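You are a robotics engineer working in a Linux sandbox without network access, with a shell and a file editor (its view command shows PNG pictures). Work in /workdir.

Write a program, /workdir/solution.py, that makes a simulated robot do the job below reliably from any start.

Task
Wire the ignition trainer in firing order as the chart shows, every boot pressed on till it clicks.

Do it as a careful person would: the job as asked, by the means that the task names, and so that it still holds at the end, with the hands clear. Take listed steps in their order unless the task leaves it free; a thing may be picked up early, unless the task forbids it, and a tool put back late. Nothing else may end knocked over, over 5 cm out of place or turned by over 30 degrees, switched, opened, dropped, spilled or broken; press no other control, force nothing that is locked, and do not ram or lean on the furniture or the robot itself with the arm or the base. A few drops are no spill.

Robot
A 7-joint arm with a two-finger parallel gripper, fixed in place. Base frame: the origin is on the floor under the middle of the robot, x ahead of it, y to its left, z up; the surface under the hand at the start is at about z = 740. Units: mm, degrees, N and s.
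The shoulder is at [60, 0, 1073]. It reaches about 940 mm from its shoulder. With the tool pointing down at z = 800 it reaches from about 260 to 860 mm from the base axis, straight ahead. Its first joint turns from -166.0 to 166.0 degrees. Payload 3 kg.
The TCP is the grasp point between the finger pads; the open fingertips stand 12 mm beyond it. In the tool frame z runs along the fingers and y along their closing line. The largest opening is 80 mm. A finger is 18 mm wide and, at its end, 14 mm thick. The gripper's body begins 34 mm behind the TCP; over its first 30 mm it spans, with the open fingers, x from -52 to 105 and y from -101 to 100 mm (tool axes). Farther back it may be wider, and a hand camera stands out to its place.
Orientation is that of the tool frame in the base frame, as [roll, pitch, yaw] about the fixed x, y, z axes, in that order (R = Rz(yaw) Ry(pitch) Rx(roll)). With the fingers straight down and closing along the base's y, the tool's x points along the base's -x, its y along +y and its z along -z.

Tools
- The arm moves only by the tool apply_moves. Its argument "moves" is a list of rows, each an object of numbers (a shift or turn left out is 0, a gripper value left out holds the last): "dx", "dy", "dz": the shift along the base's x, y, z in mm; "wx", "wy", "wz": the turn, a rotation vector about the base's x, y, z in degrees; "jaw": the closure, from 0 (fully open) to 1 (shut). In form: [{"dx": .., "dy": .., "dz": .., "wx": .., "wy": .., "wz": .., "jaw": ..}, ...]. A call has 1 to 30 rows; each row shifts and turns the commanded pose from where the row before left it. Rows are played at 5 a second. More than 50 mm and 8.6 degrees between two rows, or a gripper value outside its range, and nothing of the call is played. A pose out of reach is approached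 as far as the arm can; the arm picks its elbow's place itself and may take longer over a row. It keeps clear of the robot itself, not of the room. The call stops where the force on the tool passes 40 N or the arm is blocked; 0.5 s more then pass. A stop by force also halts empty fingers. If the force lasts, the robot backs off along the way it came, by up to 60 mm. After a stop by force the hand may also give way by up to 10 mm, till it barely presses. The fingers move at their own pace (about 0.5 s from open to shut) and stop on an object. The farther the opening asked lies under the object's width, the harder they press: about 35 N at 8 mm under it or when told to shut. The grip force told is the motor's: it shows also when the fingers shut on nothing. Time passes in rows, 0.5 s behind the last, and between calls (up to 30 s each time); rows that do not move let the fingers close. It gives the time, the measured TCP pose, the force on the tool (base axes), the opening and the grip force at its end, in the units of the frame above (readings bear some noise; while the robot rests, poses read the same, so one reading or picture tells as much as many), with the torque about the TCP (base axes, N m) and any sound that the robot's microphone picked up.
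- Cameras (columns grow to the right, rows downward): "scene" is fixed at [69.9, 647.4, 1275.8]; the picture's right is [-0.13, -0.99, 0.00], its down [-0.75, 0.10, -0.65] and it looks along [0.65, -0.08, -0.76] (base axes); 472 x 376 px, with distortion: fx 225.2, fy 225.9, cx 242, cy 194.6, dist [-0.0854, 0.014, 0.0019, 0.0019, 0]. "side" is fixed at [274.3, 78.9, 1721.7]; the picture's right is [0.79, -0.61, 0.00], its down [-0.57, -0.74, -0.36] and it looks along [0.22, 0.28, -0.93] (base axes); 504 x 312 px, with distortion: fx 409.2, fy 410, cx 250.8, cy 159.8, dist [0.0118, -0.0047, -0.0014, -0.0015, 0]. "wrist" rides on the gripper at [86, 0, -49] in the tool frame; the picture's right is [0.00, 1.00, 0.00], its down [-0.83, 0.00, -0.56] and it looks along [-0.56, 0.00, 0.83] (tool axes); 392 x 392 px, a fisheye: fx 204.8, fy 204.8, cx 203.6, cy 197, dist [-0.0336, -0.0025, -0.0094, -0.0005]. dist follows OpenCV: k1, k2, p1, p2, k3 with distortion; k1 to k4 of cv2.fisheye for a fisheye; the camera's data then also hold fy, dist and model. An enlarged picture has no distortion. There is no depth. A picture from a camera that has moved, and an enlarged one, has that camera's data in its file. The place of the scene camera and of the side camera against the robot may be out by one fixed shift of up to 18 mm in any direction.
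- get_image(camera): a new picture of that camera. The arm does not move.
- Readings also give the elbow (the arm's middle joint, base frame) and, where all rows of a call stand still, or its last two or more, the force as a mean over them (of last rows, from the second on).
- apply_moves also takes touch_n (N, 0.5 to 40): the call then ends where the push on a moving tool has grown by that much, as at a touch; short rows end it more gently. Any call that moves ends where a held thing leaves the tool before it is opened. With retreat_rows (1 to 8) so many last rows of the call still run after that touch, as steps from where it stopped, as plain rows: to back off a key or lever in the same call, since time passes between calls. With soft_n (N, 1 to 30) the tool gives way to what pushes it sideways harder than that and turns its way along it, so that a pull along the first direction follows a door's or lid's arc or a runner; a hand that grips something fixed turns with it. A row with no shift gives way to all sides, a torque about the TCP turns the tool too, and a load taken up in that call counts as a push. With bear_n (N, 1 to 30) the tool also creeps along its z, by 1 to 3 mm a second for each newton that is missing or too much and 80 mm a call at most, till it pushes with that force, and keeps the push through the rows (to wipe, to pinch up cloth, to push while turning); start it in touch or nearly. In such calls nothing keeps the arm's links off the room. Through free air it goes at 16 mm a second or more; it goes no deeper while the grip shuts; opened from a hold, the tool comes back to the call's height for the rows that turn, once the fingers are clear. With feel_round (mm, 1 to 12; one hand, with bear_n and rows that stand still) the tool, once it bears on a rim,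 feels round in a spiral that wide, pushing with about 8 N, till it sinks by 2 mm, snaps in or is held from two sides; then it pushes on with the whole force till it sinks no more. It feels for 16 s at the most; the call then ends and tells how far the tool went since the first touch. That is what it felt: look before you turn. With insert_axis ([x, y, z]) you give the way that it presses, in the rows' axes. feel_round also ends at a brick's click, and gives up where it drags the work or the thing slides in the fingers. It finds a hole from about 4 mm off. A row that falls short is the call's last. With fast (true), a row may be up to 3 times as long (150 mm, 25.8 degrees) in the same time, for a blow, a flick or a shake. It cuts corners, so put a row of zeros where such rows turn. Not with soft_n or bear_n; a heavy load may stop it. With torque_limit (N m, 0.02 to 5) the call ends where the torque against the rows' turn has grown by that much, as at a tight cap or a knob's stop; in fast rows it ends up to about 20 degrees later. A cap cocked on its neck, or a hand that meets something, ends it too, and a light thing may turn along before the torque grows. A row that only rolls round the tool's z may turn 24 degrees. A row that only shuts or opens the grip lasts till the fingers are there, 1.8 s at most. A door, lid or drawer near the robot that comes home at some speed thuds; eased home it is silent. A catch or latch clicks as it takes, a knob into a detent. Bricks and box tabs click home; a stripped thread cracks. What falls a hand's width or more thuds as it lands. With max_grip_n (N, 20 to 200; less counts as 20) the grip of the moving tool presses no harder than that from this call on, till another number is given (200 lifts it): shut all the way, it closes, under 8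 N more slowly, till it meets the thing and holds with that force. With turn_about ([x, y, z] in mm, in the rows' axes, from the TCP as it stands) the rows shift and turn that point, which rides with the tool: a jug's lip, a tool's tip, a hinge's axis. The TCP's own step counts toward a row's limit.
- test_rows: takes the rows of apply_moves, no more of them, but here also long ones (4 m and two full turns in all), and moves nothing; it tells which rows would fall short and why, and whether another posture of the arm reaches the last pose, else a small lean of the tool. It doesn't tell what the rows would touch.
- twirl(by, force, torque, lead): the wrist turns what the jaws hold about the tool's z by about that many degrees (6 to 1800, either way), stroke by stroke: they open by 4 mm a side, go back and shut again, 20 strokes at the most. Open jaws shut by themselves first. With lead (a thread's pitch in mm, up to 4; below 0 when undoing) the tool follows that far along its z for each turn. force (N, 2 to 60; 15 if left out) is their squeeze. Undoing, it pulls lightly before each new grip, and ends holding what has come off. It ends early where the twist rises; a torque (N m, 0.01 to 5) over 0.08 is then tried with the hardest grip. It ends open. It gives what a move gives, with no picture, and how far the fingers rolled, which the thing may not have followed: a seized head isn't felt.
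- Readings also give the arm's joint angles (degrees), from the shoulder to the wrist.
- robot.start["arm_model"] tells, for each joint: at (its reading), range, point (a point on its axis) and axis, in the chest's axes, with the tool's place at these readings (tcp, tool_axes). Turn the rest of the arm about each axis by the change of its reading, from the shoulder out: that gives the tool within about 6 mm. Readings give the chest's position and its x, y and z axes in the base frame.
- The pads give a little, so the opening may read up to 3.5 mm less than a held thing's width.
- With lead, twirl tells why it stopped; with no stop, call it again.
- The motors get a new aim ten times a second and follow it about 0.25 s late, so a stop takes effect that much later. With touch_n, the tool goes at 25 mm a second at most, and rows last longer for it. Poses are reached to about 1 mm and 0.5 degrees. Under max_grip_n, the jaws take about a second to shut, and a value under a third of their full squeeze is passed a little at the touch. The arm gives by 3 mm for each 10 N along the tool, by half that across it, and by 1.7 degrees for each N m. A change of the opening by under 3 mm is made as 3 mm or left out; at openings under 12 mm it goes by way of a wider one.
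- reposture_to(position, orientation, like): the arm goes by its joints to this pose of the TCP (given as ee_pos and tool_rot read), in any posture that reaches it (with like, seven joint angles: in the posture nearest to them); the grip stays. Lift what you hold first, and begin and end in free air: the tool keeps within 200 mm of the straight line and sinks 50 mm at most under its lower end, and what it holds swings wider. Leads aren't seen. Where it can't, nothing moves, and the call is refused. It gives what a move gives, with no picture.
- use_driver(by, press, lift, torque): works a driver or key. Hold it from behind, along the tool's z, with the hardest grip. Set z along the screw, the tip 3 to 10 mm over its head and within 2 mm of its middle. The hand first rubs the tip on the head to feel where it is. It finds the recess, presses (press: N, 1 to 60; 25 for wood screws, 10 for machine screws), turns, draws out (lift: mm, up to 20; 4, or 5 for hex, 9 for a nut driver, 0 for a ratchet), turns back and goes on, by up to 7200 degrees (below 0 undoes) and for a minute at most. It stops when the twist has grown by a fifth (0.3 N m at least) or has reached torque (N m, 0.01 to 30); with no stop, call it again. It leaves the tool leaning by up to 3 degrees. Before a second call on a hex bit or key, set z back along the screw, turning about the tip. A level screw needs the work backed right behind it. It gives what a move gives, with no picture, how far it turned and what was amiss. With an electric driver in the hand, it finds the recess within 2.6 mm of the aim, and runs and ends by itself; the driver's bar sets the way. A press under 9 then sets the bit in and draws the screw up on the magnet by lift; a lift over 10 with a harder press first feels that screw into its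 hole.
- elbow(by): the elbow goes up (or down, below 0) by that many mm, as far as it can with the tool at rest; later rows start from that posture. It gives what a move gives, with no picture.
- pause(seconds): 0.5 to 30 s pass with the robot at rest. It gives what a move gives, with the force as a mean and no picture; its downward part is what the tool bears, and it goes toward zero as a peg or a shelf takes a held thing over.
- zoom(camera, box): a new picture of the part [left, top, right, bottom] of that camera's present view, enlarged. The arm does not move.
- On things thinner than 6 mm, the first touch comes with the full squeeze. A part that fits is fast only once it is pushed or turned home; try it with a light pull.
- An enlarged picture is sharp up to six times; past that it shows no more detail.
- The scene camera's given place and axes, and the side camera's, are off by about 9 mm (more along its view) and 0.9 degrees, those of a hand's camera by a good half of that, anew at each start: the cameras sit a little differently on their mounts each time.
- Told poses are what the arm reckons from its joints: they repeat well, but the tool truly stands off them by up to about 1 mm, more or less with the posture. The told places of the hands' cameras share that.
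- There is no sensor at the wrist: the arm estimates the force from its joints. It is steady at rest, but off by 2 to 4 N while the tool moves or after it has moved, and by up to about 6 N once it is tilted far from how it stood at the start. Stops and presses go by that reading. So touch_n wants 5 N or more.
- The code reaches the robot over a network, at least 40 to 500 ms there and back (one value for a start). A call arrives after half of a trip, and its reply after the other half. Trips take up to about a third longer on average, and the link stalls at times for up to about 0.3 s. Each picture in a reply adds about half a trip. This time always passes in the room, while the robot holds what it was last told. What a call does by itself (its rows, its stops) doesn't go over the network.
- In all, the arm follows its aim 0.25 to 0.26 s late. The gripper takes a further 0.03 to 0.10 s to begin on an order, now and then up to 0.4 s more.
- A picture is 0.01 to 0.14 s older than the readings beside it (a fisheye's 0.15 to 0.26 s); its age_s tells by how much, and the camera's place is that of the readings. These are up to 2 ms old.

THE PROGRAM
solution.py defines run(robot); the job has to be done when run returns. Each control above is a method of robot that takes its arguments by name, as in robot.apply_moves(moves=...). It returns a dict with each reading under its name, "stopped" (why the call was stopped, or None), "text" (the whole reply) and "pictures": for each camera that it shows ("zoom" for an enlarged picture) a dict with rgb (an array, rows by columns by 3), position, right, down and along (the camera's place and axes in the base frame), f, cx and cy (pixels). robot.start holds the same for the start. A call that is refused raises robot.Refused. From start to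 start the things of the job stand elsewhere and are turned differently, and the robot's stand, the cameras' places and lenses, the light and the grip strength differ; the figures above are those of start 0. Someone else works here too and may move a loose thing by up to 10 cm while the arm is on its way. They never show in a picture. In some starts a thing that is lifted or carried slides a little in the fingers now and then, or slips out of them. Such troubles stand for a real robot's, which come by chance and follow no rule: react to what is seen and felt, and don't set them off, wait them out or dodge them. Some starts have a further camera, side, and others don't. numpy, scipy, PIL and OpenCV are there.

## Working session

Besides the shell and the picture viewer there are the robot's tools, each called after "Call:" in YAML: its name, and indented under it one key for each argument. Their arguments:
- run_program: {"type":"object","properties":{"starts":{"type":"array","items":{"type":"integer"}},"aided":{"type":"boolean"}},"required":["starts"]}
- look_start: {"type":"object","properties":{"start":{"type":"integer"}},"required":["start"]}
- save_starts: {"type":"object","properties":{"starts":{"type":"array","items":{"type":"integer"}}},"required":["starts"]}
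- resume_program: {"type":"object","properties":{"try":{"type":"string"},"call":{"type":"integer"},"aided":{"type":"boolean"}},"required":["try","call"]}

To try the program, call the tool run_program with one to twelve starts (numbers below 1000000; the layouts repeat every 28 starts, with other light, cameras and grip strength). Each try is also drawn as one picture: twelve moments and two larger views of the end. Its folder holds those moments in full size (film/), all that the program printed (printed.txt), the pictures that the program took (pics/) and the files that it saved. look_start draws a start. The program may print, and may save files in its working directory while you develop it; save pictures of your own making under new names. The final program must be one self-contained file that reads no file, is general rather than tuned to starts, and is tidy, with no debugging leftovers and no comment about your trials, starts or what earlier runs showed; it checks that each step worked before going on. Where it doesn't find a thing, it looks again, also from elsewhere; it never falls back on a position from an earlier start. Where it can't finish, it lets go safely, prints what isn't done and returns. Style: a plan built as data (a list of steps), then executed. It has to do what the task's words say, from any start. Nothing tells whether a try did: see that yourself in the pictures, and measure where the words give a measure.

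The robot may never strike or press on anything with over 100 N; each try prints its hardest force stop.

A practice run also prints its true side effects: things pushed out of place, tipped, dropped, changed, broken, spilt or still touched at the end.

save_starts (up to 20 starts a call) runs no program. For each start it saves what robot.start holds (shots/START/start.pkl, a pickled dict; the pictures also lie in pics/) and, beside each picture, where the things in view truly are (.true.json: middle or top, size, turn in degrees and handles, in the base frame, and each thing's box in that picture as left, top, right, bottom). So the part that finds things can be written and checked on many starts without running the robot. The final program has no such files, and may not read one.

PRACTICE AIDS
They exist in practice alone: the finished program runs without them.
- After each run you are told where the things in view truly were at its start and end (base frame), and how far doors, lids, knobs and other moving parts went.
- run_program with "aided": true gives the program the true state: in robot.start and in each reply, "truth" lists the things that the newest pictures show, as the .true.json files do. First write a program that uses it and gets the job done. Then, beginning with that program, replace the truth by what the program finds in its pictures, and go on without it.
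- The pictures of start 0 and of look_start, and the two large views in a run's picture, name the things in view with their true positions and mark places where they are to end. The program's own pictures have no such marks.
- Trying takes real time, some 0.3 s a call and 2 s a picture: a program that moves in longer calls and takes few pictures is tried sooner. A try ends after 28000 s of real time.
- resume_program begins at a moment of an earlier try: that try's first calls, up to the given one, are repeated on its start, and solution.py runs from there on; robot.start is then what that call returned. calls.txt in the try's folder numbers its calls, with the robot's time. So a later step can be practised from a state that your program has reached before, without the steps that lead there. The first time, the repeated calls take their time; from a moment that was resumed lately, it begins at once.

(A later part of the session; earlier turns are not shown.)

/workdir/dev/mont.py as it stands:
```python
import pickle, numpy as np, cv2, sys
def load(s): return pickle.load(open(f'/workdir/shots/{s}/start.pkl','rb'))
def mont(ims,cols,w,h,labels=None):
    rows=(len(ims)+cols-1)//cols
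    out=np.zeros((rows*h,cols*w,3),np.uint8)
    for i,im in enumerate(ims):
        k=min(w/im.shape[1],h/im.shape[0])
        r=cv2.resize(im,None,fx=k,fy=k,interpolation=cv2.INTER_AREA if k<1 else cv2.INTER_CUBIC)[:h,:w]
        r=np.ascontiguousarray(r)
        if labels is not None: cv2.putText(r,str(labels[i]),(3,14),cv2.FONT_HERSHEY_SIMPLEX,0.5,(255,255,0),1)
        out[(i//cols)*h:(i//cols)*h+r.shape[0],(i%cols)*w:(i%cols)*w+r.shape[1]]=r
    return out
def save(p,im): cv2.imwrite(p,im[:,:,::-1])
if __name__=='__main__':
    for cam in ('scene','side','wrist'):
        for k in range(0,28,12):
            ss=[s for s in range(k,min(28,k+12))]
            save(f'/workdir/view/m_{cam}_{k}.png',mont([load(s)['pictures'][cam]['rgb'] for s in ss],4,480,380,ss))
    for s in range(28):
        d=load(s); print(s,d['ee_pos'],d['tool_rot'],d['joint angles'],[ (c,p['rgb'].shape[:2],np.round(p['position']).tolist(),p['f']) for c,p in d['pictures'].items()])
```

```bash
cd /workdir; cat src/d_trainer.py src/e_boots.py src/e_cable.py src/f_room.py
```

```text
# ---------------------------------------------------------------- finding the trainer

def spot_green(views):
    """The middle of the largest green patch on the table, in the views' frame."""
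    xs, ys = np.arange(-100, 950, 10.0), np.arange(-900, 900, 10.0)
    points = grid(xs, ys, [6.0])
    green = sum(view.sample(is_green(view.rgb), points) for view in views)
    green = cv2.GaussianBlur((green * (norm(points) < 950)).reshape(len(xs), -1), (0, 0), 8)
    return points[green.argmax()] if green.max() > 0.08 else None


def fit_board(view, near):
    """Match the green board, the red cap and the plug block: (x, y, yaw) and the fit's merit."""
    flat = grid(np.arange(-195, 160, 10.0), np.arange(-70, 165, 10.0), [6.0])
    x, y = flat[:, 0], flat[:, 1]
    on_board = (abs(x + 20) < 160) & (abs(y - 45) < 100)
    on_cap, on_block = np.hypot(x, y) < 45, (abs(x + 20) < 140) & (abs(y - 115) < 27)
    points = flat + np.outer(66 * on_cap + 42 * on_block, UP)
    green_weight = np.where(on_board & ~on_cap & ~on_block, 1, -1)
    green, red = is_green(view.rgb), is_reddish(view.rgb)

    def score(poses):
        placed = points @ turn(np.outer(-poses[:, 2], UP)) + (poses * [1, 1, 0])[:, None]
        total = view.sample(green, placed) @ green_weight + 2 * view.sample(red, placed) @ on_cap
        return total / len(points)

    shifts = np.arange(-100, 101, 20.0)
    poses = grid(near[0] + shifts, near[1] + shifts, np.arange(0, 360, 15.0))
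    return climb(score, poses[score(poses).argmax()], [12, 12, 8])


def find_board(arm, turned):
    """Set the arm's frame roughly on the trainer, and the camera's white on the plug block."""
    scene = arm.robot.start["pictures"]["scene"]["rgb"].shape
    for bearing in (None, 45, 0, 90, -45):
        if bearing is not None:
            arm.go(heading(bearing) * 400 + 330 * UP, tool_axes(bearing + 180))
        picture = arm.robot.zoom(camera="scene", box=[0, 0, scene[1], scene[0]])["pictures"]["zoom"]
        below = arm.view(arm.pos + arm.rot @ (CAMERA_AT + 300 * CAMERA_AXES[:, 2]), 450)
        near = spot_green([View(picture).place(arm.origin, arm.axes), below])
        if near is None:
            continue
        rot = tool_axes(azimuth_of(near) + 180 + turned, -15)
        arm.go(arm.aim(near, 380, rot), rot)
        view = arm.view(near, 250)
        (x, y, yaw), merit = fit_board(view, near)
        print("board", near, x, y, yaw, merit)  # dev
        if merit > 0.15:
            arm.origin, arm.axes = arm.origin + [x, y, 0], turn(UP * yaw)
            block = grid([-95, -85, -25, -15, 45, 55], [105, 115, 125], [48.0])
            view.place(arm.origin, arm.axes)
            arm.gain = 120 / np.median(view.sample(view.rgb, block, 120), 0)
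            return
    raise Trouble("the trainer was not found")


def brass_tops(view):
    """The towers' brass tops in a picture, as (tower index, pixel) pairs."""
    rgb = cv2.GaussianBlur(view.rgb, (0, 0), 1)
    r, g, b = np.moveaxis(rgb, 2, 0)
    brass = (g > 0.62 * r) & (g < 0.95 * r) & (b < 0.58 * g) & (r > 50)
    count, labels, stats, middles = cv2.connectedComponentsWithStats(brass.astype(np.uint8))
    radius = 3.5 * view.f / norm(view.at - TOWERS[-1])
    spots = []
    for label in range(1, count):
        if 0.8 < stats[label, cv2.CC_STAT_AREA] / radius ** 2 < 5:
            blob = (labels == label).astype(np.uint8)
            rim = cv2.dilate(blob, np.ones((9, 9))) > cv2.dilate(blob, np.ones((5, 5)))
            if np.median(g[rim]) < 0.75 * g[blob > 0].mean():
                spots.append(middles[label])
    if len(spots) < 4:
        return []
    offsets = np.array(spots)[None] - view.project(TOWERS)[:, None]
    misses = norm(offsets[None] - offsets.reshape(-1, 1, 1, 2))
    miss = misses[np.minimum(misses.min(2), 2 * radius).sum(1).argmin()]
    pairs = [(i, spots[row.argmin()]) for i, row in enumerate(miss) if row.min() < 2 * radius]
    return pairs if len(pairs) >= 4 else []


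def adjust(arm, sightings):
    """Fit the camera's error on the hand and the trainer's pose to the towers as seen."""
    origin, axes = arm.origin, arm.axes

    def misses(x):
        frame = origin + x[6:9], axes @ turn(UP * x[9])
        errors = [view.place(*frame, x[:6]).project(TOWERS[i]) - pixel for view, i, pixel in sightings]
        return np.r_[np.ravel(errors), x[:3] / 5, x[3:6] / 0.6, x[8] / 1.5]

    fit = least_squares(misses, np.zeros(10), loss="soft_l1")
    arm.mount, arm.origin, arm.axes = fit.x[:6], origin + fit.x[6:9], axes @ turn(UP * fit.x[9])
    return np.sqrt(np.mean(fit.fun[:-7] ** 2))


def calibrate(arm, turned):
    """Look at the towers from several sides; set the exact frame and the camera's place."""
    sightings, cap = [], 98 * UP
    for azimuth, lean, camera in ((180, 0, (-110, 0, 165)), (270, -34, (-90, 0, 190)),
                                  (270, -34, (90, 0, 190)), (360, 0, (110, 0, 165)),
                                  (325, 40, (85, -60, 140)), (395, 35, (80, 55, 150))):
        rot = tool_axes(azimuth + turned, lean)
        arm.go(*arm.within_reach(cap + turn(UP * turned) @ camera - rot @ CAMERA_AT, rot))
        view = arm.view(cap, 58)
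        sightings += [(view, i, pixel) for i, pixel in brass_tops(view)]
    if len(sightings) < 16:
        raise Trouble("the towers were not found")
    error = adjust(arm, sightings)
    print("calibrated", len(sightings), error, arm.mount.round(2), arm.origin.round(1), azimuth_of(arm.axes[:, 0]))  # dev
    if error > 3:
        raise Trouble("the towers' sightings disagree")


def fit_chart(view):
    """Match the white foot of the chart: the middle of its front edge and its turn, and the fit's merit."""
    least, most = view.rgb.min(2), view.rgb.max(2)
    white = cv2.blur(((least > 85) & (least > 0.83 * most)).astype(np.float32), (3, 3))
    across, back = grid(np.arange(-245, 250, 10.0), np.arange(-35, 40, 10.0)).T
    points = np.c_[across, back, CHART_SLOPE * np.maximum(back, 0)]
    weight = np.where((abs(across) < CHART_WIDTH / 2) & (back > 0), 1, -1)

    def score(poses):
        placed = points @ turn(np.outer(-poses[:, 2], UP)) + (poses * [1, 1, 0])[:, None]
        return view.sample(white, placed) @ weight / np.sum(weight > 0)

    poses = grid(np.arange(-200, 201, 20.0), np.arange(190, 400, 15.0), np.arange(-40, 41, 8.0))
    return climb(score, poses[score(poses).argmax()], [15, 10, 6])


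def find_chart(arm):
    """Where the chart stands (x, y, yaw), or None if it shows from nowhere."""
    for x in (0, -120, 120):
        arm.go(np.array([x, 20, 330.0]), tool_axes(270))
        pose, merit = fit_chart(arm.view(np.array([0, 280, 60.0]), 400))
        print("chart", pose.round(), merit)  # dev
        if merit > 0.3:
            return pose
    return None


# ---------------------------------------------------------------- finding boots

LENGTH = {"short": 36.0, "long": 60.0}
RADIUS = {"short": 10.5, "long": 9.0}
TAPER, TAIL_RADIUS, CABLE_RADIUS = 11.8, 4.9, 3.5
GLARE = 0.4     # pixels by which a bright background eats into a dark outline


class Boot(namedtuple("Boot", "kind colour tail axis merit")):
    """A boot: `tail` is where its cable leaves it, `axis` points to its mouth."""

    @property
    def mouth(self):
        return self.tail + LENGTH[self.kind] * self.axis

    @property
    def middle(self):
        return (self.tail + self.mouth) / 2

    @property
    def lying(self):
        return abs(self.axis[2]) < 0.25 and self.middle[2] < RADIUS[self.kind] + 4


def outline(kind, tails, axes, eye, sheen=0.1):
    """Points on the outlines of boots as seen from `eye`, and the outward directions there.

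    The flanks lie `sheen` inside the true ones, since rubber shines at a grazing angle.
    """
    length, radius = LENGTH[kind], RADIUS[kind]
    tails, axes = tails[:, None], axes[:, None]
    side = unit(np.cross(axes, tails - eye))
    away = np.cross(side, axes)
    gap = np.maximum(dot(tails - eye, away), 2 * radius)[..., None]

    stations = np.tile(np.r_[2, 6, 10, 14, np.linspace(23, length - 2, 5)], 2)[:, None]
    signs = np.repeat([1, -1], 9)[:, None]
    radii = np.interp(stations, [0, TAPER], [TAIL_RADIUS, radius]) - sheen
    slope = (stations < TAPER) * (radius - TAIL_RADIUS) / TAPER
    centres = tails + stations * axes
    sine = np.clip((slope * dot(centres - eye, axes)[..., None] - radii) / gap, -1, 1)
    radial = signs * np.sqrt(1 - sine ** 2) * side + sine * away
    flanks = centres + radii * radial, unit(radial - slope * axes)

    def rim(centre, out, size, arc, far):
        ray, arc = unit(centre - eye), np.radians(arc)[:, None]
        along = dot(ray, out)[..., None]
        return (centre + size * (np.cos(arc) * side + far * np.sin(arc) * away),
                unit(-far * along * np.cos(arc) * side + np.sin(arc) * unit(out - along * ray)))

    mouths = tails + length * axes
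    mouth_shows, tail_shows = dot(eye - mouths, axes)[..., None] > 0, dot(tails - eye, axes)[..., None] > 0
    mouth = rim(mouths, axes, radius, np.linspace(35, 145, 7), np.where(mouth_shows, 1, -1))
    tail = rim(tails, -axes, np.where(tail_shows, CABLE_RADIUS, TAIL_RADIUS), np.linspace(60, 120, 4), -1)
    return [np.concatenate(parts, 1) for parts in zip(flanks, mouth, tail)]


def boot_score(views, boot):
    """A function that rates poses (middles, axes) of a boot by its dark shape and its cable."""
    length, blur = LENGTH[boot.kind], 3.0
    layers = [cv2.GaussianBlur(view.rubber, (0, 0), 0.6 * blur * view.scale(boot.middle)) for view in views]

    def score(middles, axes):
        tails, total = middles - axes * length / 2, 0
        stub = tails[:, None] - np.array([[3], [7], [11]]) * axes[:, None]
        core = tails[:, None] + np.linspace(8, length - 4, 5)[:, None] * axes[:, None]
        for view, layer in zip(views, layers):
            points, outward = outline(boot.kind, tails, axes, view.at)
            inner, outer = (view.sample(layer, points + way * outward, np.nan) for way in (-blur, blur))
            total = total + (0.6 * np.nan_to_num(inner - outer).mean(1)
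                             + 0.2 * view.sample(layer, core).mean(1)
                             + 0.2 * view.sample(view.cable[boot.colour], stub).mean(1))
        rim = RADIUS[boot.kind] * np.sqrt(1 - np.minimum(axes[:, 2] ** 2, 1))
        lowest = tails[:, 2] + np.minimum(TAPER * axes[:, 2], length * axes[:, 2]) - rim
        return total / len(views) + 0.02 * np.minimum(lowest + 2, 0)

    return score


def edge_score(view, boot):
    """A function that rates poses of a boot by the edges along its outline and its cable's."""
    pixel = 1 / view.scale(boot.middle)

    def strength(points, outward, filling):
        inner, outer = (view.sample(view.smooth, points + way * pixel * outward, np.nan) for way in (-1, 1))
        inside, outside = (view.sample(filling, points + way * pixel * outward) for way in (-3, 3))
        step = norm(inner - outer)
        return np.nan_to_num(step / (step + 20) * (0.2 + 0.8 * inside) * (1 - 0.5 * outside)).mean(1)

    def score(middles, axes):
        tails = middles - axes * LENGTH[boot.kind] / 2
        sides = unit(np.cross(axes, tails - view.at))[:, None] * np.repeat([[1], [-1]], 3, 0)
        flanks = tails[:, None] - np.tile([[2], [5], [8]], (2, 1)) * axes[:, None] + CABLE_RADIUS * sides
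        return (0.8 * strength(*outline(boot.kind, tails, axes, view.at), view.rubber)
                + 0.2 * strength(flanks, sides, view.cable[boot.colour]))

    return score


def nudged(boot, changes):
    """Middles and axes of a boot after changes of (shift, two tilts in radians)."""
    across = np.linalg.svd(boot.axis[None])[2][1:]
    return boot.middle + changes[:, :3], unit(boot.axis + changes[:, 3:] @ across)


def changed(boot, change, merit):
    (middle,), (axis,) = nudged(boot, change[None])
    return boot._replace(tail=middle - axis * LENGTH[boot.kind] / 2, axis=axis, merit=merit)


def match_shape(views, boot):
    """Move a boot onto the dark shape near it."""
    score = boot_score(views, boot)
    return changed(boot, *climb(lambda x: score(*nudged(boot, x)), np.zeros(5), [4, 4, 4, 0.25, 0.25]))


def edges_near(view, boot, reach):
    """For each outline point the best edge within `reach`: its pixel, normal and strength."""
    (points,), (outward,) = outline(boot.kind, boot.tail[None], boot.axis[None], view.at)
    pixel = 1 / view.scale(boot.middle)
    offsets = np.linspace(-1, 1, 41) * max(reach, 1.5 * pixel)

    def along(image, extra):
        return view.sample(image, points[:, None] + (offsets[:, None] + extra) * outward[:, None], np.nan)

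    step = norm(along(view.smooth, pixel) - along(view.smooth, -pixel))
    sides = (0.2 + 0.8 * along(view.rubber, -3 * pixel)) * (1 - 0.5 * along(view.rubber, 3 * pixel))
    strength = np.nan_to_num(step / (step + 20) * sides)
    found = points + offsets[strength.argmax(1), None] * outward
    return view.project(found), unit(view.project(found + outward) - view.project(found)), strength.max(1)


def match_edges(views, boot, leeway=(10, 0.5), reaches=(3.5, 2.5, 1.5, 1.0, 0.6)):
    """Lay a boot's outline on the edges in the pictures; `leeway` is for its place and tilt."""
    x, length = np.zeros(6), LENGTH[boot.kind]
    for reach in reaches:
        edges = [edges_near(view, changed(boot, x[:5], 0), reach) for view in views]

        def misses(x):
            middles, axes = nudged(boot, x[None, :5])
            errors = [x / np.repeat([*leeway, 0.3], (3, 2, 1))]
            for view, (pixels, normals, strengths) in zip(views, edges):
                points = outline(boot.kind, middles - axes * length / 2, axes, view.at, 0.1 + x[5])[0][0]
                errors.append(1.5 * strengths * (dot(view.project(points) - pixels, normals) - GLARE))
            return np.concatenate(errors)

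        x = least_squares(misses, x, loss="soft_l1", x_scale=[1, 1, 1, 0.05, 0.05, 0.3], max_nfev=12).x
    return changed(boot, x[:5], np.mean([strengths for _, _, strengths in edges]))


def find_boots(views, room, places, colour):
    """The boots on `colour` cables that the pictures show at any of these places."""
    depth, seen = np.zeros(len(places)), np.zeros(len(places))
    for view in views:
        inside = cv2.distanceTransform((view.rubber > 0.4).astype(np.uint8), cv2.DIST_L2, 3)
        depth += np.minimum(view.sample(inside, places) / view.scale(places), 6) / 6
        seen += view.sees(places)
    depth = depth / np.maximum(seen, 2)
    places, depth = places[depth > 0.55], depth[depth > 0.55]
    free = room.clearance(places) > 3
    places, depth = places[free], depth[free]

    turns = np.arange(150)
    rise = (2 * turns + 1) / 150 - 1
    sphere = heading(137.5 * turns) * np.sqrt(1 - rise ** 2)[:, None] + np.outer(rise, UP)
    axes = np.tile(sphere, (5, 1))
    offsets = axes * np.repeat([-18, -9, 0, 9, 18], len(sphere))[:, None]
    boots = []
    for _ in range(14):
        if not len(places):
            break
        seed = places[depth.argmax()]
        showing, fits = [view for view in views if view.sees(seed)], []
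        for kind in LENGTH:
            best = boot_score(showing, Boot(kind, colour, seed, UP, 0))(seed + offsets, axes).argmax()
            tail = seed + offsets[best] - axes[best] * LENGTH[kind] / 2
            fits.append(match_edges(showing, match_shape(showing, Boot(kind, colour, tail, axes[best], 0))))
        boot = max(fits, key=lambda fit: fit.merit)
        keep = norm(places - seed) > 16
        cable = np.mean([view.sample(view.cable[colour], boot.tail - np.outer([4, 8], boot.axis))
                         for view in showing])
        if boot.merit > 0.25 and cable > 0.3 and room.clearance(np.array([boot.tail, boot.middle])).min() > 0:
            keep &= off_segment(places, boot.tail, boot.mouth) > 16
            boots.append(boot)
        places, depth = places[keep], depth[keep]
    boots.sort(key=lambda boot: -boot.merit)
    return [boot for i, boot in enumerate(boots)
            if all(off_segment(boot.middle, other.tail, other.mouth) > 12 for other in boots[:i])]


# ---------------------------------------------------------------- following cables

LEAD_LENGTH = 348.0     # a red lead's cable, from tail to tail
STRIDE = 4.0            # a traced cable is a row of points this far apart


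def cable_layer(view, colour, near):
    """How much each pixel looks like the middle of a cable about as far away as `near`."""
    r, g, b = np.moveaxis(view.smooth, 2, 0)
    excess = r - np.maximum(g, b) if colour == "red" else b - np.maximum(r, g)
    radius = CABLE_RADIUS * view.scale(near)
    disc = cv2.getStructuringElement(cv2.MORPH_ELLIPSE, (2 * int(2.2 * radius) + 1,) * 2)
    narrow = cv2.morphologyEx(excess, cv2.MORPH_TOPHAT, disc) / np.maximum(excess, 20)
    return cv2.GaussianBlur(view.cable[colour] * ramp(narrow, 0.05, 0.35), (0, 0), 0.6 * radius)


def trace(views, boot, length=LEAD_LENGTH, width=600):
    """Follow the cable out of a boot by beam search: points along it, and how well each shows."""
    layers = [cable_layer(view, boot.colour, boot.tail) for view in views]
    ring = np.vstack([[0, 0, 0], 0.08 * heading(np.arange(0, 360, 60)), 0.19 * heading(np.arange(0, 360, 40))])

    def showing(points):
        shown = np.sort([view.sample(layer, points, 0.2) for view, layer in zip(views, layers)], 0)
        return (shown.mean(0) + shown[-2]) / 2

    starts = boot.tail + grid(*[[-1.5, 0, 1.5]] * 3)
    paths, ways, totals = starts[:, None], np.tile(-boot.axis, (len(starts), 1)), np.zeros(len(starts))
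    for _ in range(round(length / STRIDE)):
        first = unit(np.cross(ways, [0.43, 0.76, 0.49]))[:, None]
        second = np.cross(ways[:, None], first)
        ways = unit(ways[:, None] + ring[:, :1] * first + ring[:, 1:2] * second)
        points = paths[:, -1:] + STRIDE * ways
        totals = (totals[:, None] + showing(points) - 4 * dot(ring, ring) - (points[..., 2] < 1)).ravel()
        points, ways = points.reshape(-1, 3), ways.reshape(-1, 3)
        order = np.argsort(-totals)
        cells = np.round(np.c_[points / 2, 5 * ways][order]).astype(np.int64) @ 1009 ** np.arange(6)
        keep = order[np.sort(np.unique(cells, return_index=True)[1])[:width]]
        paths = np.concatenate([paths[keep // len(ring)], points[keep, None]], 1)
        ways, totals = ways[keep], totals[keep]
    return paths[0], showing(paths[0])


def clutter(views, cable):
    """Points around the start of a cable at which all pictures show some other cable."""
    steps = np.arange(-150, 151, 5.0)
    points = cable[0] + grid(steps, steps, steps)
    points = points[points[:, 2] > 1]
    for view in views:
        layer = np.maximum(*(cable_layer(view, colour, cable[0]) for colour in view.cable))
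        cv2.polylines(layer, [view.project(cable).astype(np.int32)], False, 0, int(12 * view.scale(cable[0])))
        points = points[view.sample(layer, points) > 0.45]
    return points


# ---------------------------------------------------------------- room for the hand

# The hand and its shut fingers, as boxes in the tool's frame.
HAND = np.array([[(-18, 18), (-100, 100), (-60, -35)], [(-23, 23), (-100, 100), (-105, -75)],
                 [(-52, -28), (-13, 13), (-84, -46)], [(79, 103), (-15, 15), (-70, -39)],
                 [(30, 75), (-8, 8), (-92, -72)], [(-42, 42), (-42, 42), (-240, -115)]], float)
FINGERS = np.array([[(-9, 9), (-13, 13), (-12, 12)], [(-10, 10), (-24, 24), (-30, -23)]], float)


def skin(boxes, pitch):
    """Points over the faces of boxes."""
    faces = []
    for box in boxes:
        points = grid(*[np.linspace(low, high, int((high - low) / pitch) + 2) for low, high in box])
        faces.append(points[np.any((points == box[:, 0]) | (points == box[:, 1]), 1)])
    return np.vstack(faces)


def fingers(opening):
    return FINGERS + np.outer([0, 1, 0], [-opening / 2, opening / 2])


@lru_cache
def finger_skin(opening):
    return skin(fingers(opening), 9)


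HAND_SKIN = skin(HAND, 14)

# Upright cylinders (x, y, radius, top) and boxes (x, y, half length, half depth, top).
CYLINDERS = ([(0, 0, 53, 72), (-125, 10, 30, 84), (-125, 10, 11, 120)]
             + [(x, y, 9, z) for x, y, z in TOWERS]
             + [(x, y, r, z) for name, (x, y, _) in POSTS.items() if "plug" in name
                for r, z in ((12, 68), (6, 95))])
BOXES = [(0, 0, 2000, 2000, 0), (-20, 45, 160, 100, 6), (-20, 115, 140, 27, 48), (65, 0, 13, 20, 55)]


class Room:
    """The things on the table: the trainer, the chart and the seated boots."""

    def __init__(self, chart):
        self.chart, self.seated = chart, {}

    def clearance(self, points):
        x, y, z = np.moveaxis(points, -1, 0)
        boots = [(*boot.tail[:2], 11, boot.tail[2] + 5) for boot in self.seated.values()]
        gaps = [np.maximum(np.hypot(x - a, y - b) - r, z - top) for a, b, r, top in CYLINDERS + boots]
        gaps += [np.max([abs(x - a) - long, abs(y - b) - deep, z - top], 0)
                 for a, b, long, deep, top in BOXES]
        if self.chart is not None:
            across, back, _ = np.moveaxis((points - self.chart * [1, 1, 0]) @ turn(UP * self.chart[2]), -1, 0)
            front = (z - CHART_SLOPE * back) / np.hypot(1, CHART_SLOPE)
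            gaps.append(np.max([abs(across) - CHART_WIDTH / 2, front, z - CHART_HEIGHT], 0) - 6)
        return np.min(gaps, 0)

    def hand_gap(self, places, rot, parts=HAND_SKIN):
        """The least clearance of the hand with the TCP at any of these places."""
        return self.clearance(np.reshape(places, (-1, 1, 3)) + parts @ rot.T).min()


def cable_gap(cable, places, rot, boxes):
    """The clearance between a cable (bar two stray points) and parts of the hand at these places."""
    local = (cable[:, None] - np.reshape(places, (-1, 3))) @ rot
    gaps = np.max(abs(local[:, :, None] - boxes.mean(2)) - np.ptp(boxes, axis=2) / 2, 3).min((1, 2))
    return np.sort(np.r_[gaps, 100, 100, 100])[2] - CABLE_RADIUS
```

```bash
cd /workdir; cat src/g_hand.py src/h_seat.py src/i_job.py; cat dev/build.sh dev/fault.py dev/n.sh
```

```text
# ---------------------------------------------------------------- taking a boot by its cable

TRAVEL = 340.0       # TCP height that clears the leads' arches and the chart
PINCH = 16.0         # the cable is best pinched this far behind the boot
FIRM_REACH = 23.0    # from farther behind, it would buckle before the boot clicks
STANDOFF = 45.0

Grasp = namedtuple("Grasp", "pos rot side reach slant opening")


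def travel(arm, pos, rot):
    """Go over the top of everything to a pose."""
    height = max(TRAVEL, pos[2])
    path = [arm.within_reach(np.r_[arm.pos[:2], height], arm.rot)] if arm.pos[2] < height - 20 else []
    arm.follow(path + [arm.within_reach(np.r_[pos[:2], height], rot)])
    arm.lift_elbow()
    if norm(pos - arm.pos) > 3:
        arm.go(pos, rot, step=25)


def pinches(cable, wanted, firmness):
    """All ways to pinch a cable, which starts at a boot's tail, with what each costs.

    The fingers come from `side`, slanted toward the boot. They may be skewed against the
    cable, which then yields to them. `firmness` weighs the wish to come from `wanted`.
    """
    for index in (4, 5, *range(6, 28, 2)):
        reach, on_table = index * STRIDE, cable[index, 2] < 13
        tangent = unit((cable[index - 3] - cable[index + 3]) * [1, 1, not on_table])
        first = unit(wanted - dot(wanted, tangent) * tangent)
        for roll in range(-120, 121, 10):
            side = turn(tangent * roll) @ first
            for skew in (skew for skew in range(-48, 49, 12) if abs(skew) <= 2 * reach):
                axis, opening = turn(side * skew) @ tangent, round(24 + 22 * np.tan(np.radians(abs(skew))))
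                for slant in (45, 52, 38):
                    sine, cosine = np.sin(np.radians(slant)), np.cos(np.radians(slant))
                    x, z = sine * axis + cosine * side, cosine * axis - sine * side
                    cost = (firmness * abs(roll) + skew ** 2 / 40 + 2 * abs(slant - 45)
                            + 0.8 * reach + 15 * (reach > FIRM_REACH))
                    if z[2] < -0.3:
                        yield cost, Grasp(cable[index], np.c_[x, np.cross(z, x), z], side, reach, slant, opening)


def choose_grasp(arm, room, views, cable, wanted, firmness):
    """The cheapest pinch that the arm reaches, leaves the hand room and spares the fitted leads."""
    stubs = [trace(views, boot, 160)[0] for post, boot in room.seated.items()
             if "tower" in post and norm(boot.tail - cable[0]) < 130]
    fitted = np.vstack([np.empty((0, 3))] + stubs)
    others, best, least = np.r_[clutter(views, cable), fitted], None, np.inf
    for cost, grasp in sorted(pinches(cable, wanted, firmness), key=lambda option: option[0]):
        if cost > least:
            break
        tips, jaws = finger_skin(grasp.opening), fingers(grasp.opening)
        shallow = np.clip(0.7 - room.hand_gap(grasp.pos, grasp.rot, tips), 1, None)
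        grasp = grasp._replace(pos=grasp.pos + shallow * grasp.side)
        between = np.array([[(-9, 9), (-grasp.opening / 2, grasp.opening / 2), (-25, 12)]])
        if (shallow > 12.5 or room.hand_gap(grasp.pos, grasp.rot) < 3
                or cable_gap(fitted, grasp.pos, grasp.rot, between) < 1):
            continue
        ready = grasp.pos + STANDOFF * grasp.side
        way = [grasp.pos, (grasp.pos + ready) / 2] + [ready + rise * UP for rise in (0, 25, 50, 100, 150)]
        gap = min(room.hand_gap(way, grasp.rot), room.hand_gap(way[1:], grasp.rot, tips))
        own = cable_gap(cable[round(grasp.reach / STRIDE) + 20:], way, grasp.rot, np.r_[HAND, jaws])
        caught, pushed = (cable_gap(others, way, grasp.rot, boxes) for boxes in (jaws, HAND))
        cost += (5 * max(0, 9 - gap) + 3 * max(0, shallow - 8) + 3 * max(0, 4 - own)
                 + 6 * max(0, -caught) + max(0, 4 - pushed))
        if gap > 3 and cost < least and arm.reaches(grasp.pos, grasp.rot) and arm.reaches(ready, grasp.rot):
            best, least = grasp, cost
            info = round(gap), round(own), round(caught), round(pushed), len(others)  # dev
    if best is None:
        raise Trouble("there is no room to pinch the cable")
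    print("  grasp", best.pos.round(), "side", best.side.round(2), "y", best.rot[:, 1].round(2), best.reach, best.slant, best.opening, info, round(least))  # dev
    return best


def holding(arm):
    return 3 < arm.opening < 9


def pinch(arm, boot, grasp):
    """Go in from the standoff and close; returns the boot as expected in the tool's frame."""
    arm.feel(grasp.pos, grasp.rot)
    arm.open_to(0)
    print("  pinched", arm.opening, (arm.pos - grasp.pos).round(1), arm.force.round(1))  # dev
    if not holding(arm):
        raise Trouble("the fingers did not close on one cable")
    axis = turn([0, grasp.slant, 0]) @ UP
    return boot._replace(tail=grasp.reach * axis, axis=axis)


def look(arm, middle, reach, distance, stances):
    """Pictures of a place, one for each (azimuth, lean) of the hand."""
    arm.open_to(80)
    views = []
    for azimuth, lean in stances:
        rot = tool_axes(azimuth, lean)
        travel(arm, *arm.within_reach(arm.aim(middle, distance, rot), rot))
        views.append(arm.view(middle, reach))
    return views


def take_loose(arm, room, boot, cable, views):
    """Pinch the cable of a boot that lies about, after a last look that it is still there."""
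    print("  cable", cable[::4][:5].round().tolist())  # dev
    grasp = choose_grasp(arm, room, views, cable, UP, 1)
    arm.open_to(grasp.opening)
    travel(arm, grasp.pos + STANDOFF * grasp.side, grasp.rot)
    arm.robot.tag = "close"  # dev
    views = [arm.view(boot.middle, 60)]
    arm.robot.tag = ""  # dev
    fits = [match_edges(views, match_shape(views, boot._replace(kind=kind)), leeway=(4, 0.2)) for kind in LENGTH]
    seen = max(fits, key=lambda fit: fit.merit)
    print("  close", seen.middle.round(1), seen.axis.round(2), [round(float(f.merit), 2) for f in fits])  # dev
    if seen.kind != boot.kind or seen.merit < 0.3 or angle(seen.tail - views[0].at, boot.tail - views[0].at) > 3:
        raise Trouble("the %s boot is not where it was seen" % boot.kind)
    return pinch(arm, boot, grasp)


def take_hanging(arm, room, step, turned):
    """Pinch the free end of a lead whose other end is seated."""
    anchor = room.seated[step.partner]
    arm.robot.tag = "arch"  # dev
    stances = np.array([(395, 12), (360, 12), (325, 12), (350, -15)]) + [turned, 0]
    views = look(arm, anchor.tail + [20, -45, 10], 145, 290, stances)
    arm.robot.tag = ""  # dev
    cable, showing = trace(views, anchor)
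    cable = cable[::-1]
    boot = match_shape(views, Boot(step.kind, step.colour, cable[0], unit(cable[0] - cable[3]), 0))
    print("  arch", cable[0].round(), round(azimuth_of(cable[37] - cable[-1]) % 360), showing.mean().round(2), "off", norm(boot.tail - cable[0]).round(), round(boot.merit, 2))  # dev
    if showing.mean() < 0.7 or boot.merit < 0.35 or norm(boot.tail - cable[0]) > 18 or room.clearance(cable[0]) < 0:
        raise Trouble("the lead could not be followed to its free end")
    grasp = choose_grasp(arm, room, views, cable, heading(0), 0.25)
    arm.open_to(grasp.opening)
    travel(arm, grasp.pos + STANDOFF * grasp.side, grasp.rot)
    return pinch(arm, boot, grasp)


# ---------------------------------------------------------------- seating a boot

ENGAGE = {"short": 4.0, "long": 9.0}     # how far a boot slips on before it resists
DEPTH = {"short": 12.0, "long": 25.5}    # how far a seated boot's mouth is under the post's top
OVER = {"short": 30.0, "long": 150.0}    # how far over its post a boot arrives


def in_world(arm, held):
    return held._replace(tail=arm.pos + arm.rot @ held.tail, axis=arm.rot @ held.axis)


def measure_held(arm, held, post=None):
    """See how the boot hangs in the fingers, or stands on `post` below them."""
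    if not holding(arm):
        raise Trouble("the cable slipped out")
    boot, length = in_world(arm, held), LENGTH[held.kind]
    pivot, slides = (arm.pos, np.arange(-12, 28, 3.0)) if post is None else (post, np.arange(-6, 7, 2.0))
    reach = dot(boot.tail - pivot, boot.axis)
    arm.robot.tag = "held"  # dev
    view = arm.view(boot.middle, 45 + norm(held.tail) / 5)
    arm.robot.tag = ""  # dev
    swings = np.arange(-24, 25, 4.0)
    tries = grid(swings, swings[2:-2], slides)
    axes = turn(tries[:, :2] @ [arm.rot[:, 1], np.cross(boot.axis, arm.rot[:, 1])]) @ boot.axis
    tails = boot.tail + reach * (axes - boot.axis) + tries[:, 2:] * axes
    middles, cables = tails + axes * length / 2, tails + np.linspace(0.1, 0.5, 5)[:, None, None] * (arm.pos - tails)
    rough = (boot_score([view], boot)(middles, axes) - 0.002 * norm(tries)
             + 0.2 * view.sample(view.cable[boot.colour], cables, 0.7).mean(0))
    edges, play = edge_score(view, boot), 12 + reach / 4 if post is None else 2

    def score(middles, axes):
        stray = np.maximum(norm(np.cross(pivot - middles, axes)) - play, 0)
        return edges(middles, axes) - 0.03 * stray - 0.002 * angle(axes, boot.axis)

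    # One picture tells distance poorly, so the best guess at each distance is refined.
    order, fits = np.argsort(-rough), []
    for i in order[np.sort(np.unique(norm(middles - view.at)[order] // 3, return_index=True)[1])[:12]]:
        guess = boot._replace(tail=tails[i], axis=axes[i])
        fits.append(changed(guess, *climb(lambda x: score(*nudged(guess, x)), np.zeros(5), [2, 2, 2, 0.1, 0.1])))
    best = max(fits, key=lambda fit: fit.merit)
    boot = match_edges([view], best, leeway=(2, 0.1), reaches=(1.0, 0.6))
    held = boot._replace(tail=(boot.tail - arm.pos) @ arm.rot, axis=boot.axis @ arm.rot)
    print("  held", held.tail.round(1), held.axis.round(2), round(best.merit, 2), boot.mouth.round(1), round(angle(boot.axis, -UP)))  # dev
    if best.merit < 0.3 and post is not None:
        return measure_held(arm, held)
    if best.merit < 0.3:
        raise Trouble("the boot does not show below the fingers")
    return held


def upright(held, azimuth, tilt=(0, 0)):
    """Tool axes that hang the held boot mouth down, the hand toward `azimuth`.

    `tilt` leans the cable to the hand's front side and toward the hand; a lead that hangs
    in the fingers turns like a weathervane to where its cable leans.
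    """
    rot = tool_axes(azimuth, 45)
    lean = turn(tilt[0] * heading(azimuth) + tilt[1] * heading(azimuth + 90))
    return lean @ turn(swing(rot @ held.axis, -UP)) @ rot


def mouth_at(held, place, rot):
    return place - rot @ held.mouth, rot


def press(arm, held, top, limit=36):
    """Slip the boot over its post, stand it straight and push till it clicks."""
    boot, start = in_world(arm, held), arm.pos
    engaged = top - ENGAGE[held.kind] * UP - boot.mouth
    asked = engaged + (boot.mouth - boot.tail) * [1, 1, 0] - 2 * UP
    arm.play(arm.rows([(start + engaged, arm.rot), (start + asked, arm.rot)], 2.5) + [STILL] * 2)
    while True:
        depth = top[2] - in_world(arm, held).mouth[2]
        print("   ", round(depth, 1), arm.force.round(1), arm.opening, arm.reply.get("heard", ""))  # dev
        clicked = "snap" in str(arm.reply.get("heard"))
        if clicked or arm.reply["stopped"] or arm.force[2] > limit or depth > DEPTH[held.kind] + 10:
            break
        step = -(3.0 if arm.force[2] < 22 else 1.5) * UP
        arm.play([(step / 2, np.zeros(3))] * 2 + [STILL] * 2)
        asked = asked + step
    if not arm.reply["stopped"]:
        arm.play([((arm.pos - start - asked) * UP / 2, np.zeros(3))] * 2)
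    return clicked


def hover(arm, held, top, rot):
    """Bring the boot's mouth to just over a post, by sight."""
    for height in (20, 9, 9, 9, 9):
        arm.follow([mouth_at(held, top + height * UP, rot)], step=10)
        held = measure_held(arm, held)
        if height < 10 and norm(in_world(arm, held).mouth - top - height * UP) < 2.5:
            arm.follow([mouth_at(held, top + 3 * UP, rot)], step=3)
            return held
    raise Trouble("the boot does not hold still in the fingers")


def shorten(arm, held, top):
    """Hang the boot on its post, let the fingers glide down the cable and pinch it again."""
    arm.follow([mouth_at(held, top - (ENGAGE[held.kind] + 2) * UP, arm.rot)], step=3)
    shot(arm, "hung")  # dev
    arm.open_to(14)
    tail = top + (LENGTH[held.kind] - ENGAGE[held.kind]) * UP
    arm.go(tail + PINCH * UP, step=8)
    arm.open_to(0)
    shot(arm, "slid")  # dev
    return measure_held(arm, held._replace(tail=(tail - arm.pos) @ arm.rot, axis=-UP @ arm.rot), top)


def working_axes(arm, held, step, tilt):
    """The tool axes nearest to the step's azimuth with which the arm reaches the post."""
    places = POSTS[step.post] + np.outer([-DEPTH[held.kind], OVER[held.kind]], UP)
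    for azimuth in range(step.azimuth, 310, -5):
        rot = upright(held, azimuth, tilt)
        if all(arm.reaches(*mouth_at(held, place, rot), margin=20) for place in places):
            print("  azimuth", azimuth)  # dev
            return azimuth, rot
    raise Trouble("the arm does not reach %s" % step.post)


def seat(arm, held, step, tilt):
    """Put the held boot on its post and press it home."""
    top = POSTS[step.post]
    for _ in range(3):
        held = measure_held(arm, held)
        held = hover(arm, held, top, working_axes(arm, held, step, tilt)[1])
        if dot(held.tail, held.axis) > FIRM_REACH:
            held = shorten(arm, held, top)
        boot = in_world(arm, held)
        if norm(np.cross(top - boot.mouth, boot.axis)) < 7 and press(arm, held, top):
            return
        print("  missed"); shot(arm, "missed")  # dev
        arm.go(arm.pos + (DEPTH[held.kind] + 20) * UP, step=10)
    raise Trouble("the boot did not click")


def bend_forward(arm):
    """Kink the cable over its seated boot, so that the lead arches toward the cap."""
    arm.open_to(26)
    start = arm.pos + 8 * UP
    arm.follow([(start, arm.rot), (start + 20 * heading(262), arm.rot), (start, arm.rot)], step=4)


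def let_go(arm, distance):
    """Open a little and back the fingers off the cable."""
    arm.open_to(max(18, arm.opening))
    arm.feel(*arm.within_reach(arm.pos - distance * arm.rot[:, 2], arm.rot))


# ---------------------------------------------------------------- the job

# `partner` is the post at the lead's other end, `azimuth` the side from which the hand works.
# It works from the right, so the leads are fitted from left to right.
Step = namedtuple("Step", "post kind colour partner azimuth")

PLAN = [
    Step("plug 1", "long", "red", "tower 1", 395),
    Step("tower 1", "short", "red", "plug 1", 390),
    Step("plug 2", "long", "red", "tower 2", 395),
    Step("tower 2", "short", "red", "plug 2", 385),
    Step("plug 3", "long", "red", "tower 3", 395),
    Step("tower 3", "short", "red", "plug 3", 358),
    Step("middle tower", "short", "blue", "coil", 378),
    Step("plug 4", "long", "red", "tower 4", 395),
    Step("tower 4", "short", "red", "plug 4", 342),
]

CARRY = 400.0        # TCP height at which a dangling lead clears the arches
PATIENCE = 8         # the job is given up after so many setbacks

# Where loose boots are looked for: middle, half width, half depth and height.
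AREAS = {"left": ((-290, 30), 160, 260, 20), "right": ((250, 10), 160, 260, 20),
         "front": ((0, -120), 200, 80, 20), "trainer": ((-20, 40), 210, 200, 170)}


def survey(arm, room, area, colour, turned):
    """The boots that lie in one area, and the pictures that show them."""
    (x, y), wide, deep, high = AREAS[area]
    middle = np.array([x, y, 0.0])
    home = azimuth_of(-arm.origin @ arm.axes - middle) + turned
    arm.robot.tag = "survey"  # dev
    views = look(arm, middle, max(wide, deep), 450, [(home + side, 0) for side in (-65, 0, 65)])
    arm.robot.tag = ""  # dev
    places = middle + grid(np.arange(-wide, wide, 4.0), np.arange(-deep, deep, 4.0), np.arange(10, high, 6.0))
    boots = [boot for boot in find_boots(views, room, places, colour) if boot.merit > 0.38]
    for b in boots: print("  seen", b.kind, b.middle.round(), b.axis.round(2), round(b.merit, 2))  # dev
    return boots, views


def find_loose(arm, room, step, setbacks):
    """A loose boot for this step, the start of its cable, and the pictures that show them."""
    areas = ["left", "right"] if POSTS[step.post][0] < 0 else ["right", "left"]
    areas = ["front", "trainer"] if step.colour == "blue" else ["trainer"] * (setbacks > 0) + areas
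    for area in areas:
        boots, views = survey(arm, room, area, step.colour, turning(setbacks))
        for boot in (boot for boot in boots if boot.kind == step.kind):
            cable, showing = trace(views, boot, 120)
            print("  showing", showing[:15].mean().round(2))  # dev
            if showing[:15].mean() > 0.5:
                return boot, cable, views
    raise Trouble("no loose %s boot was found" % step.kind)


def turning(setbacks):
    """After a setback, things are looked at from other sides."""
    return (0, -20, 20)[setbacks % 3]


def route(arm, room, held, step):
    """The way from where the boot was pinched to over its post, and the boot's tilt there."""
    top, boot = POSTS[step.post], in_world(arm, held)
    over = top + OVER[held.kind] * UP
    if step.partner in room.seated or step.colour == "blue":
        azimuth, rot = working_axes(arm, held, step, (0, 0))
        if boot.mouth[1] < -70:
            way = [(np.r_[arm.pos[0], -125, 110], arm.rot), (np.array([80, -100, 200.0]), tool_axes(360))]
        else:
            way = [(arm.pos + max(0, top[2] + 25 - boot.mouth[2]) * UP, arm.rot)]
        return way + [mouth_at(held, over + 65 * heading(azimuth) * (step.colour == "blue"), rot)], (0, 0)
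    # The dangling end has to come down between the plugs and the cap; leads from the left curl away from there.
    tilt = (11, 8) if arm.pos[0] < 0 else (12, 4)
    azimuth, rot = working_axes(arm, held, step, tilt)
    inward, beside = np.r_[arm.pos[0], max(arm.pos[1], -60), 320], np.r_[arm.pos[0], 20, CARRY]
    way = [(arm.pos + 100 * UP, arm.rot), (inward, arm.rot), (beside, upright(held, azimuth, (4, -12))),
           (beside, upright(held, azimuth, (14, -4))), (np.r_[top[:2], CARRY], rot)]
    return [arm.within_reach(*pose) for pose in way] + [mouth_at(held, over, rot)], tilt


def put_back(arm, passed):
    """Carry the held boot back through the poses that it passed, to where it was pinched."""
    (pos, rot), *way = passed
    above = np.r_[arm.pos[:2], max(arm.pos[2], passed[-1][0][2])]
    arm.follow([(above, arm.rot)] + way[::-1] + [(pos + 30 * UP, rot)], step=15)
    arm.feel(pos + 5 * UP, rot)


def connect(arm, room, step, setbacks):
    """Take the boot, bring it to its post and seat it; put it back if that fails."""
    if step.partner in room.seated:
        held = take_hanging(arm, room, step, turning(setbacks))
    else:
        held = take_loose(arm, room, *find_loose(arm, room, step, setbacks))
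    shot(arm, "pinched")  # dev
    top, passed = POSTS[step.post], [(arm.pos, arm.rot)]
    try:
        way, tilt = route(arm, room, held, step)
        for pose in way:
            arm.follow([pose], step=20)
            passed.append(pose)
            if not holding(arm):
                raise Trouble("the cable slipped out")
        truth(arm, "")  # dev
        seat(arm, held, step, tilt)
    except Trouble as trouble:  # dev
        print("trouble:", trouble); shot(arm, "trouble")  # dev
        if holding(arm): put_back(arm, passed)  # dev
        raise  # dev
    except Trouble:
        if holding(arm):
            put_back(arm, passed)
        raise
    shot(arm, "pressed " + step.post)  # dev
    room.seated[step.post] = Boot(step.kind, step.colour, top + (LENGTH[step.kind] - DEPTH[step.kind]) * UP, -UP, 1)
    if step.colour == "red" and step.partner not in room.seated:
        bend_forward(arm)
    let_go(arm, 50 if step.kind == "long" else 130)


def inspect(arm, room):
    """Look at the posts whose boots clicked, and forget those that are bare or whose boot has risen."""
    arm.robot.tag = "inspect"  # dev
    views = look(arm, np.array([-20, 50, 110.0]), 135, 300, [(azimuth, 5) for azimuth in (200, 250, 290, 340)])
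    arm.robot.tag = ""  # dev
    covers = [np.max([view.rubber, *view.cable.values()], 0) for view in views]
    for post, boot in list(room.seated.items()):
        spot = POSTS[post] + 2 * heading(np.arange(0, 360, 60))
        covered = sorted(view.sample(cover, spot, 1).mean() for view, cover in zip(views, covers))
        rise = (match_edges(views, boot).middle - boot.middle)[2]
        print("  inspect", post, np.round(covered, 1), round(rise, 1))  # dev
        if covered[1] < 0.35 or rise > 5:
            del room.seated[post]


def undone(room):
    return [step for step in PLAN if step.post not in room.seated]


def wire(arm, room):
    """Work through the plan till every boot is seen on its post."""
    for setbacks in range(PATIENCE):
        try:
            if setbacks:
                let_go(arm, 100)
                inspect(arm, room)
            for number, step in enumerate(undone(room)):
                print("STEP", step.post)  # dev
                connect(arm, room, step, 0 if number else setbacks)
                travel(arm, *arm.within_reach(np.r_[arm.pos[:2], TRAVEL], arm.rot)); shot(arm, "done " + step.post); truth(arm, step.post)  # dev
            inspect(arm, room)
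            if not undone(room):
                return
        except (Trouble, arm.robot.Refused) as trouble:
            print("setback:", trouble)
    with suppress(Trouble, arm.robot.Refused):
        let_go(arm, 100)
        travel(arm, *arm.within_reach(np.r_[arm.pos[:2], TRAVEL], arm.rot))


def run(robot):
    left = PLAN
    for turned in (0, -15, 15):
        try:
            arm = Arm(robot)
            arm.open_to(80)
            find_board(arm, turned)
            calibrate(arm, turned)
            room = Room(find_chart(arm))
        except (Trouble, robot.Refused) as trouble:
            print("setback:", trouble)
            continue
        wire(arm, room)
        left = undone(room)
        break
    if left:
        print("Not done: no boot is seated on", ", ".join(step.post for step in left))
    else:
        print("All nine boots clicked and were seen on their posts.")
    print("!! left", [step.post for step in left])  # dev
#!/bin/bash
# build.sh [extra.py] : dev build ; build.sh final : clean build
cd /workdir
cat src/[a-z]_*.py > dev/lib.py
if [ "$1" = final ]; then grep -v '# dev$' dev/lib.py > solution.py; else cat dev/lib.py dev/xc.py $@ dev/wrap.py > solution.py; fi
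python -c "import ast;ast.parse(open('/workdir/solution.py').read())"
# practice only: lets the lead fall at random moments of a carry
_follow,_connect=Arm.follow,connect; F={}
def connect(arm,room,step,setbacks):
    if not F:
        rng=np.random.default_rng(int(arm.robot.start['pictures']['scene']['rgb'].sum()))
        F['plan']={str(rng.choice([1,2,3,4]).item()).join(['plug ','']):int(rng.integers(1,8)), str(rng.choice(['tower 1','tower 2','tower 3','tower 4','middle tower'])):int(rng.integers(1,5))}
        print('!! faults',F['plan'])
    F['left']=F['plan'].pop(step.post,-1)
    return _connect(arm,room,step,setbacks)
def follow(arm,path,step=40):
    _follow(arm,path,step)
    if F and holding(arm):
        F['left']-=1
        if F['left']==0:
            arm.open_to(30); arm.robot.pause(seconds=1); arm.open_to(0); print('FAULT',arm.pos.round(),arm.opening); shot(arm,'fault',w=330)
Arm.follow=follow
#!/bin/bash
# n.sh RUNGLOB [from-regex]
sed -n "/${2:-STEP}/,\$p" /workdir/runs/$1*/notes.txt | grep -v '^ *[0-9]*     [-0-9]' | cut -c1-${3:-200}
```

```bash
cd /workdir; cat dev/xc.py dev/wrap.py dev/show.py; grep -h -E 'STEP|setback|FAULT|faults|left|trouble|missed' runs/038_start57/notes.txt | cut -c1-150
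```

```text
def shot(arm,tag,P=(-20,30,140),w=200):
    r=arm.robot; r.tag=tag
    for cam in ('scene',):
        p=r.start['pictures'][cam]; v=View(p).place(arm.origin,arm.axes); c=v.project(np.array(P,float)); h=w*v.scale(np.array(P,float)); H,W=p['rgb'].shape[:2]
        r.zoom(camera=cam,box=[float(max(0,c[0]-h)),float(max(0,c[1]-h*.8)),float(min(W,c[0]+h)),float(min(H,c[1]+h*.8))])
    r.tag=''
def truth(arm,tag):
    if 'truth' not in arm.robot.start: return
    seen={}
    for cam in ('scene','side'):
        if cam not in arm.robot.start['pictures']: continue
        for t in arm.robot.get_image(camera=cam).get('truth',[]):
            c=(np.array(t['centre'])-arm.origin)@arm.axes
            if 'boot' in t['name'] and c[2]>13: seen[tuple((c/6).round())]=f"{t['name'][0]}{c.round().astype(int).tolist()}{t.get('tilt','')}"
    print('   T',' '.join(seen.values()))
# ---- dev wrapper
import pickle, traceback, time, builtins
np.set_printoptions(suppress=True,linewidth=200)
_notes=[]
def print(*a,**k): _notes.append(f'{len(LOG.log):4d} '+' '.join(map(str,a)))
class _Log:
    def __init__(s,robot): s._r=robot; s.start=robot.start; s.Refused=robot.Refused; s.log=[('start',{},robot.start,'')]; s.tag=''
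    def __getattr__(s,n):
        f=getattr(s._r,n)
        def call(**k):
            r=f(**k); s.log.append((n,k,r,s.tag)); return r
        return call
_run=run
def run(robot):
    global LOG
    LOG=_Log(robot); t0=time.process_time()
    try: _run(LOG)
    except Exception: _notes.append('!! '+traceback.format_exc()[-600:])
    finally:
        builtins.print('cpu',round(time.process_time()-t0),'last',[n for n in _notes if 'STEP' in n][-1:],*[(n[-150:] if '!!' in n else n[:60]) for n in _notes if '!!' in n or 'setback' in n or 'missed' in n],sep=' ; ')
        open('notes.txt','w').write('\n'.join(_notes)+'\n'); pickle.dump(LOG.log,open('log.pkl','wb'))
from mont import *
import sys,re,glob
def logs(run):
    return [(d.split('/')[-1],pickle.load(open(d+'/log.pkl','rb'))) for r in run.split(',') for d in sorted(glob.glob(f'/workdir/runs/{r}*'))]
def pics(run,pat='.'):
    return [(f'{n[:3]}.{i} {t}',r['pictures']['zoom']['rgb']) for n,L in logs(run) for i,(c,k,r,t) in enumerate(L) if c=='zoom' and re.search(pat,f'{i} {t} {k["camera"]}')]
if __name__=='__main__':
    run=sys.argv[1]; pat=sys.argv[2] if len(sys.argv)>2 else '.'; cols=int(sys.argv[3]) if len(sys.argv)>3 else 4; w=int(sys.argv[4]) if len(sys.argv)>4 else 400
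    P=pics(run,pat); print(len(P))
    if len(sys.argv)>5: P=eval('P['+sys.argv[5]+']')
    save('/workdir/view/a.png',mont([p[1] for p in P],cols,w,w,[p[0] for p in P]))
  29 STEP plug 1
  29 !! faults {'plug 3': 2, 'middle tower': 2}
  83 STEP tower 1
 137 STEP plug 2
 192 STEP tower 2
 245 STEP plug 3
 273 FAULT [283.  97. 320.] 0.0
 274 trouble: the cable slipped out
 275 setback: the cable slipped out
 295 STEP plug 3
 364 STEP tower 3
 418 STEP middle tower
 448 FAULT [ 79. -99. 200.] 0.0
 449 trouble: the cable slipped out
 450 setback: the cable slipped out
 471 STEP middle tower
 487 setback: there is no room to pinch the cable
 508 STEP middle tower
 524 setback: there is no room to pinch the cable
 545 STEP middle tower
 559 setback: there is no room to pinch the cable
 580 STEP middle tower
 596 setback: there is no room to pinch the cable
 617 STEP middle tower
 633 setback: there is no room to pinch the cable
 654 STEP middle tower
 669 setback: there is no room to pinch the cable
 672 !! left ['middle tower', 'plug 4', 'tower 4']
```

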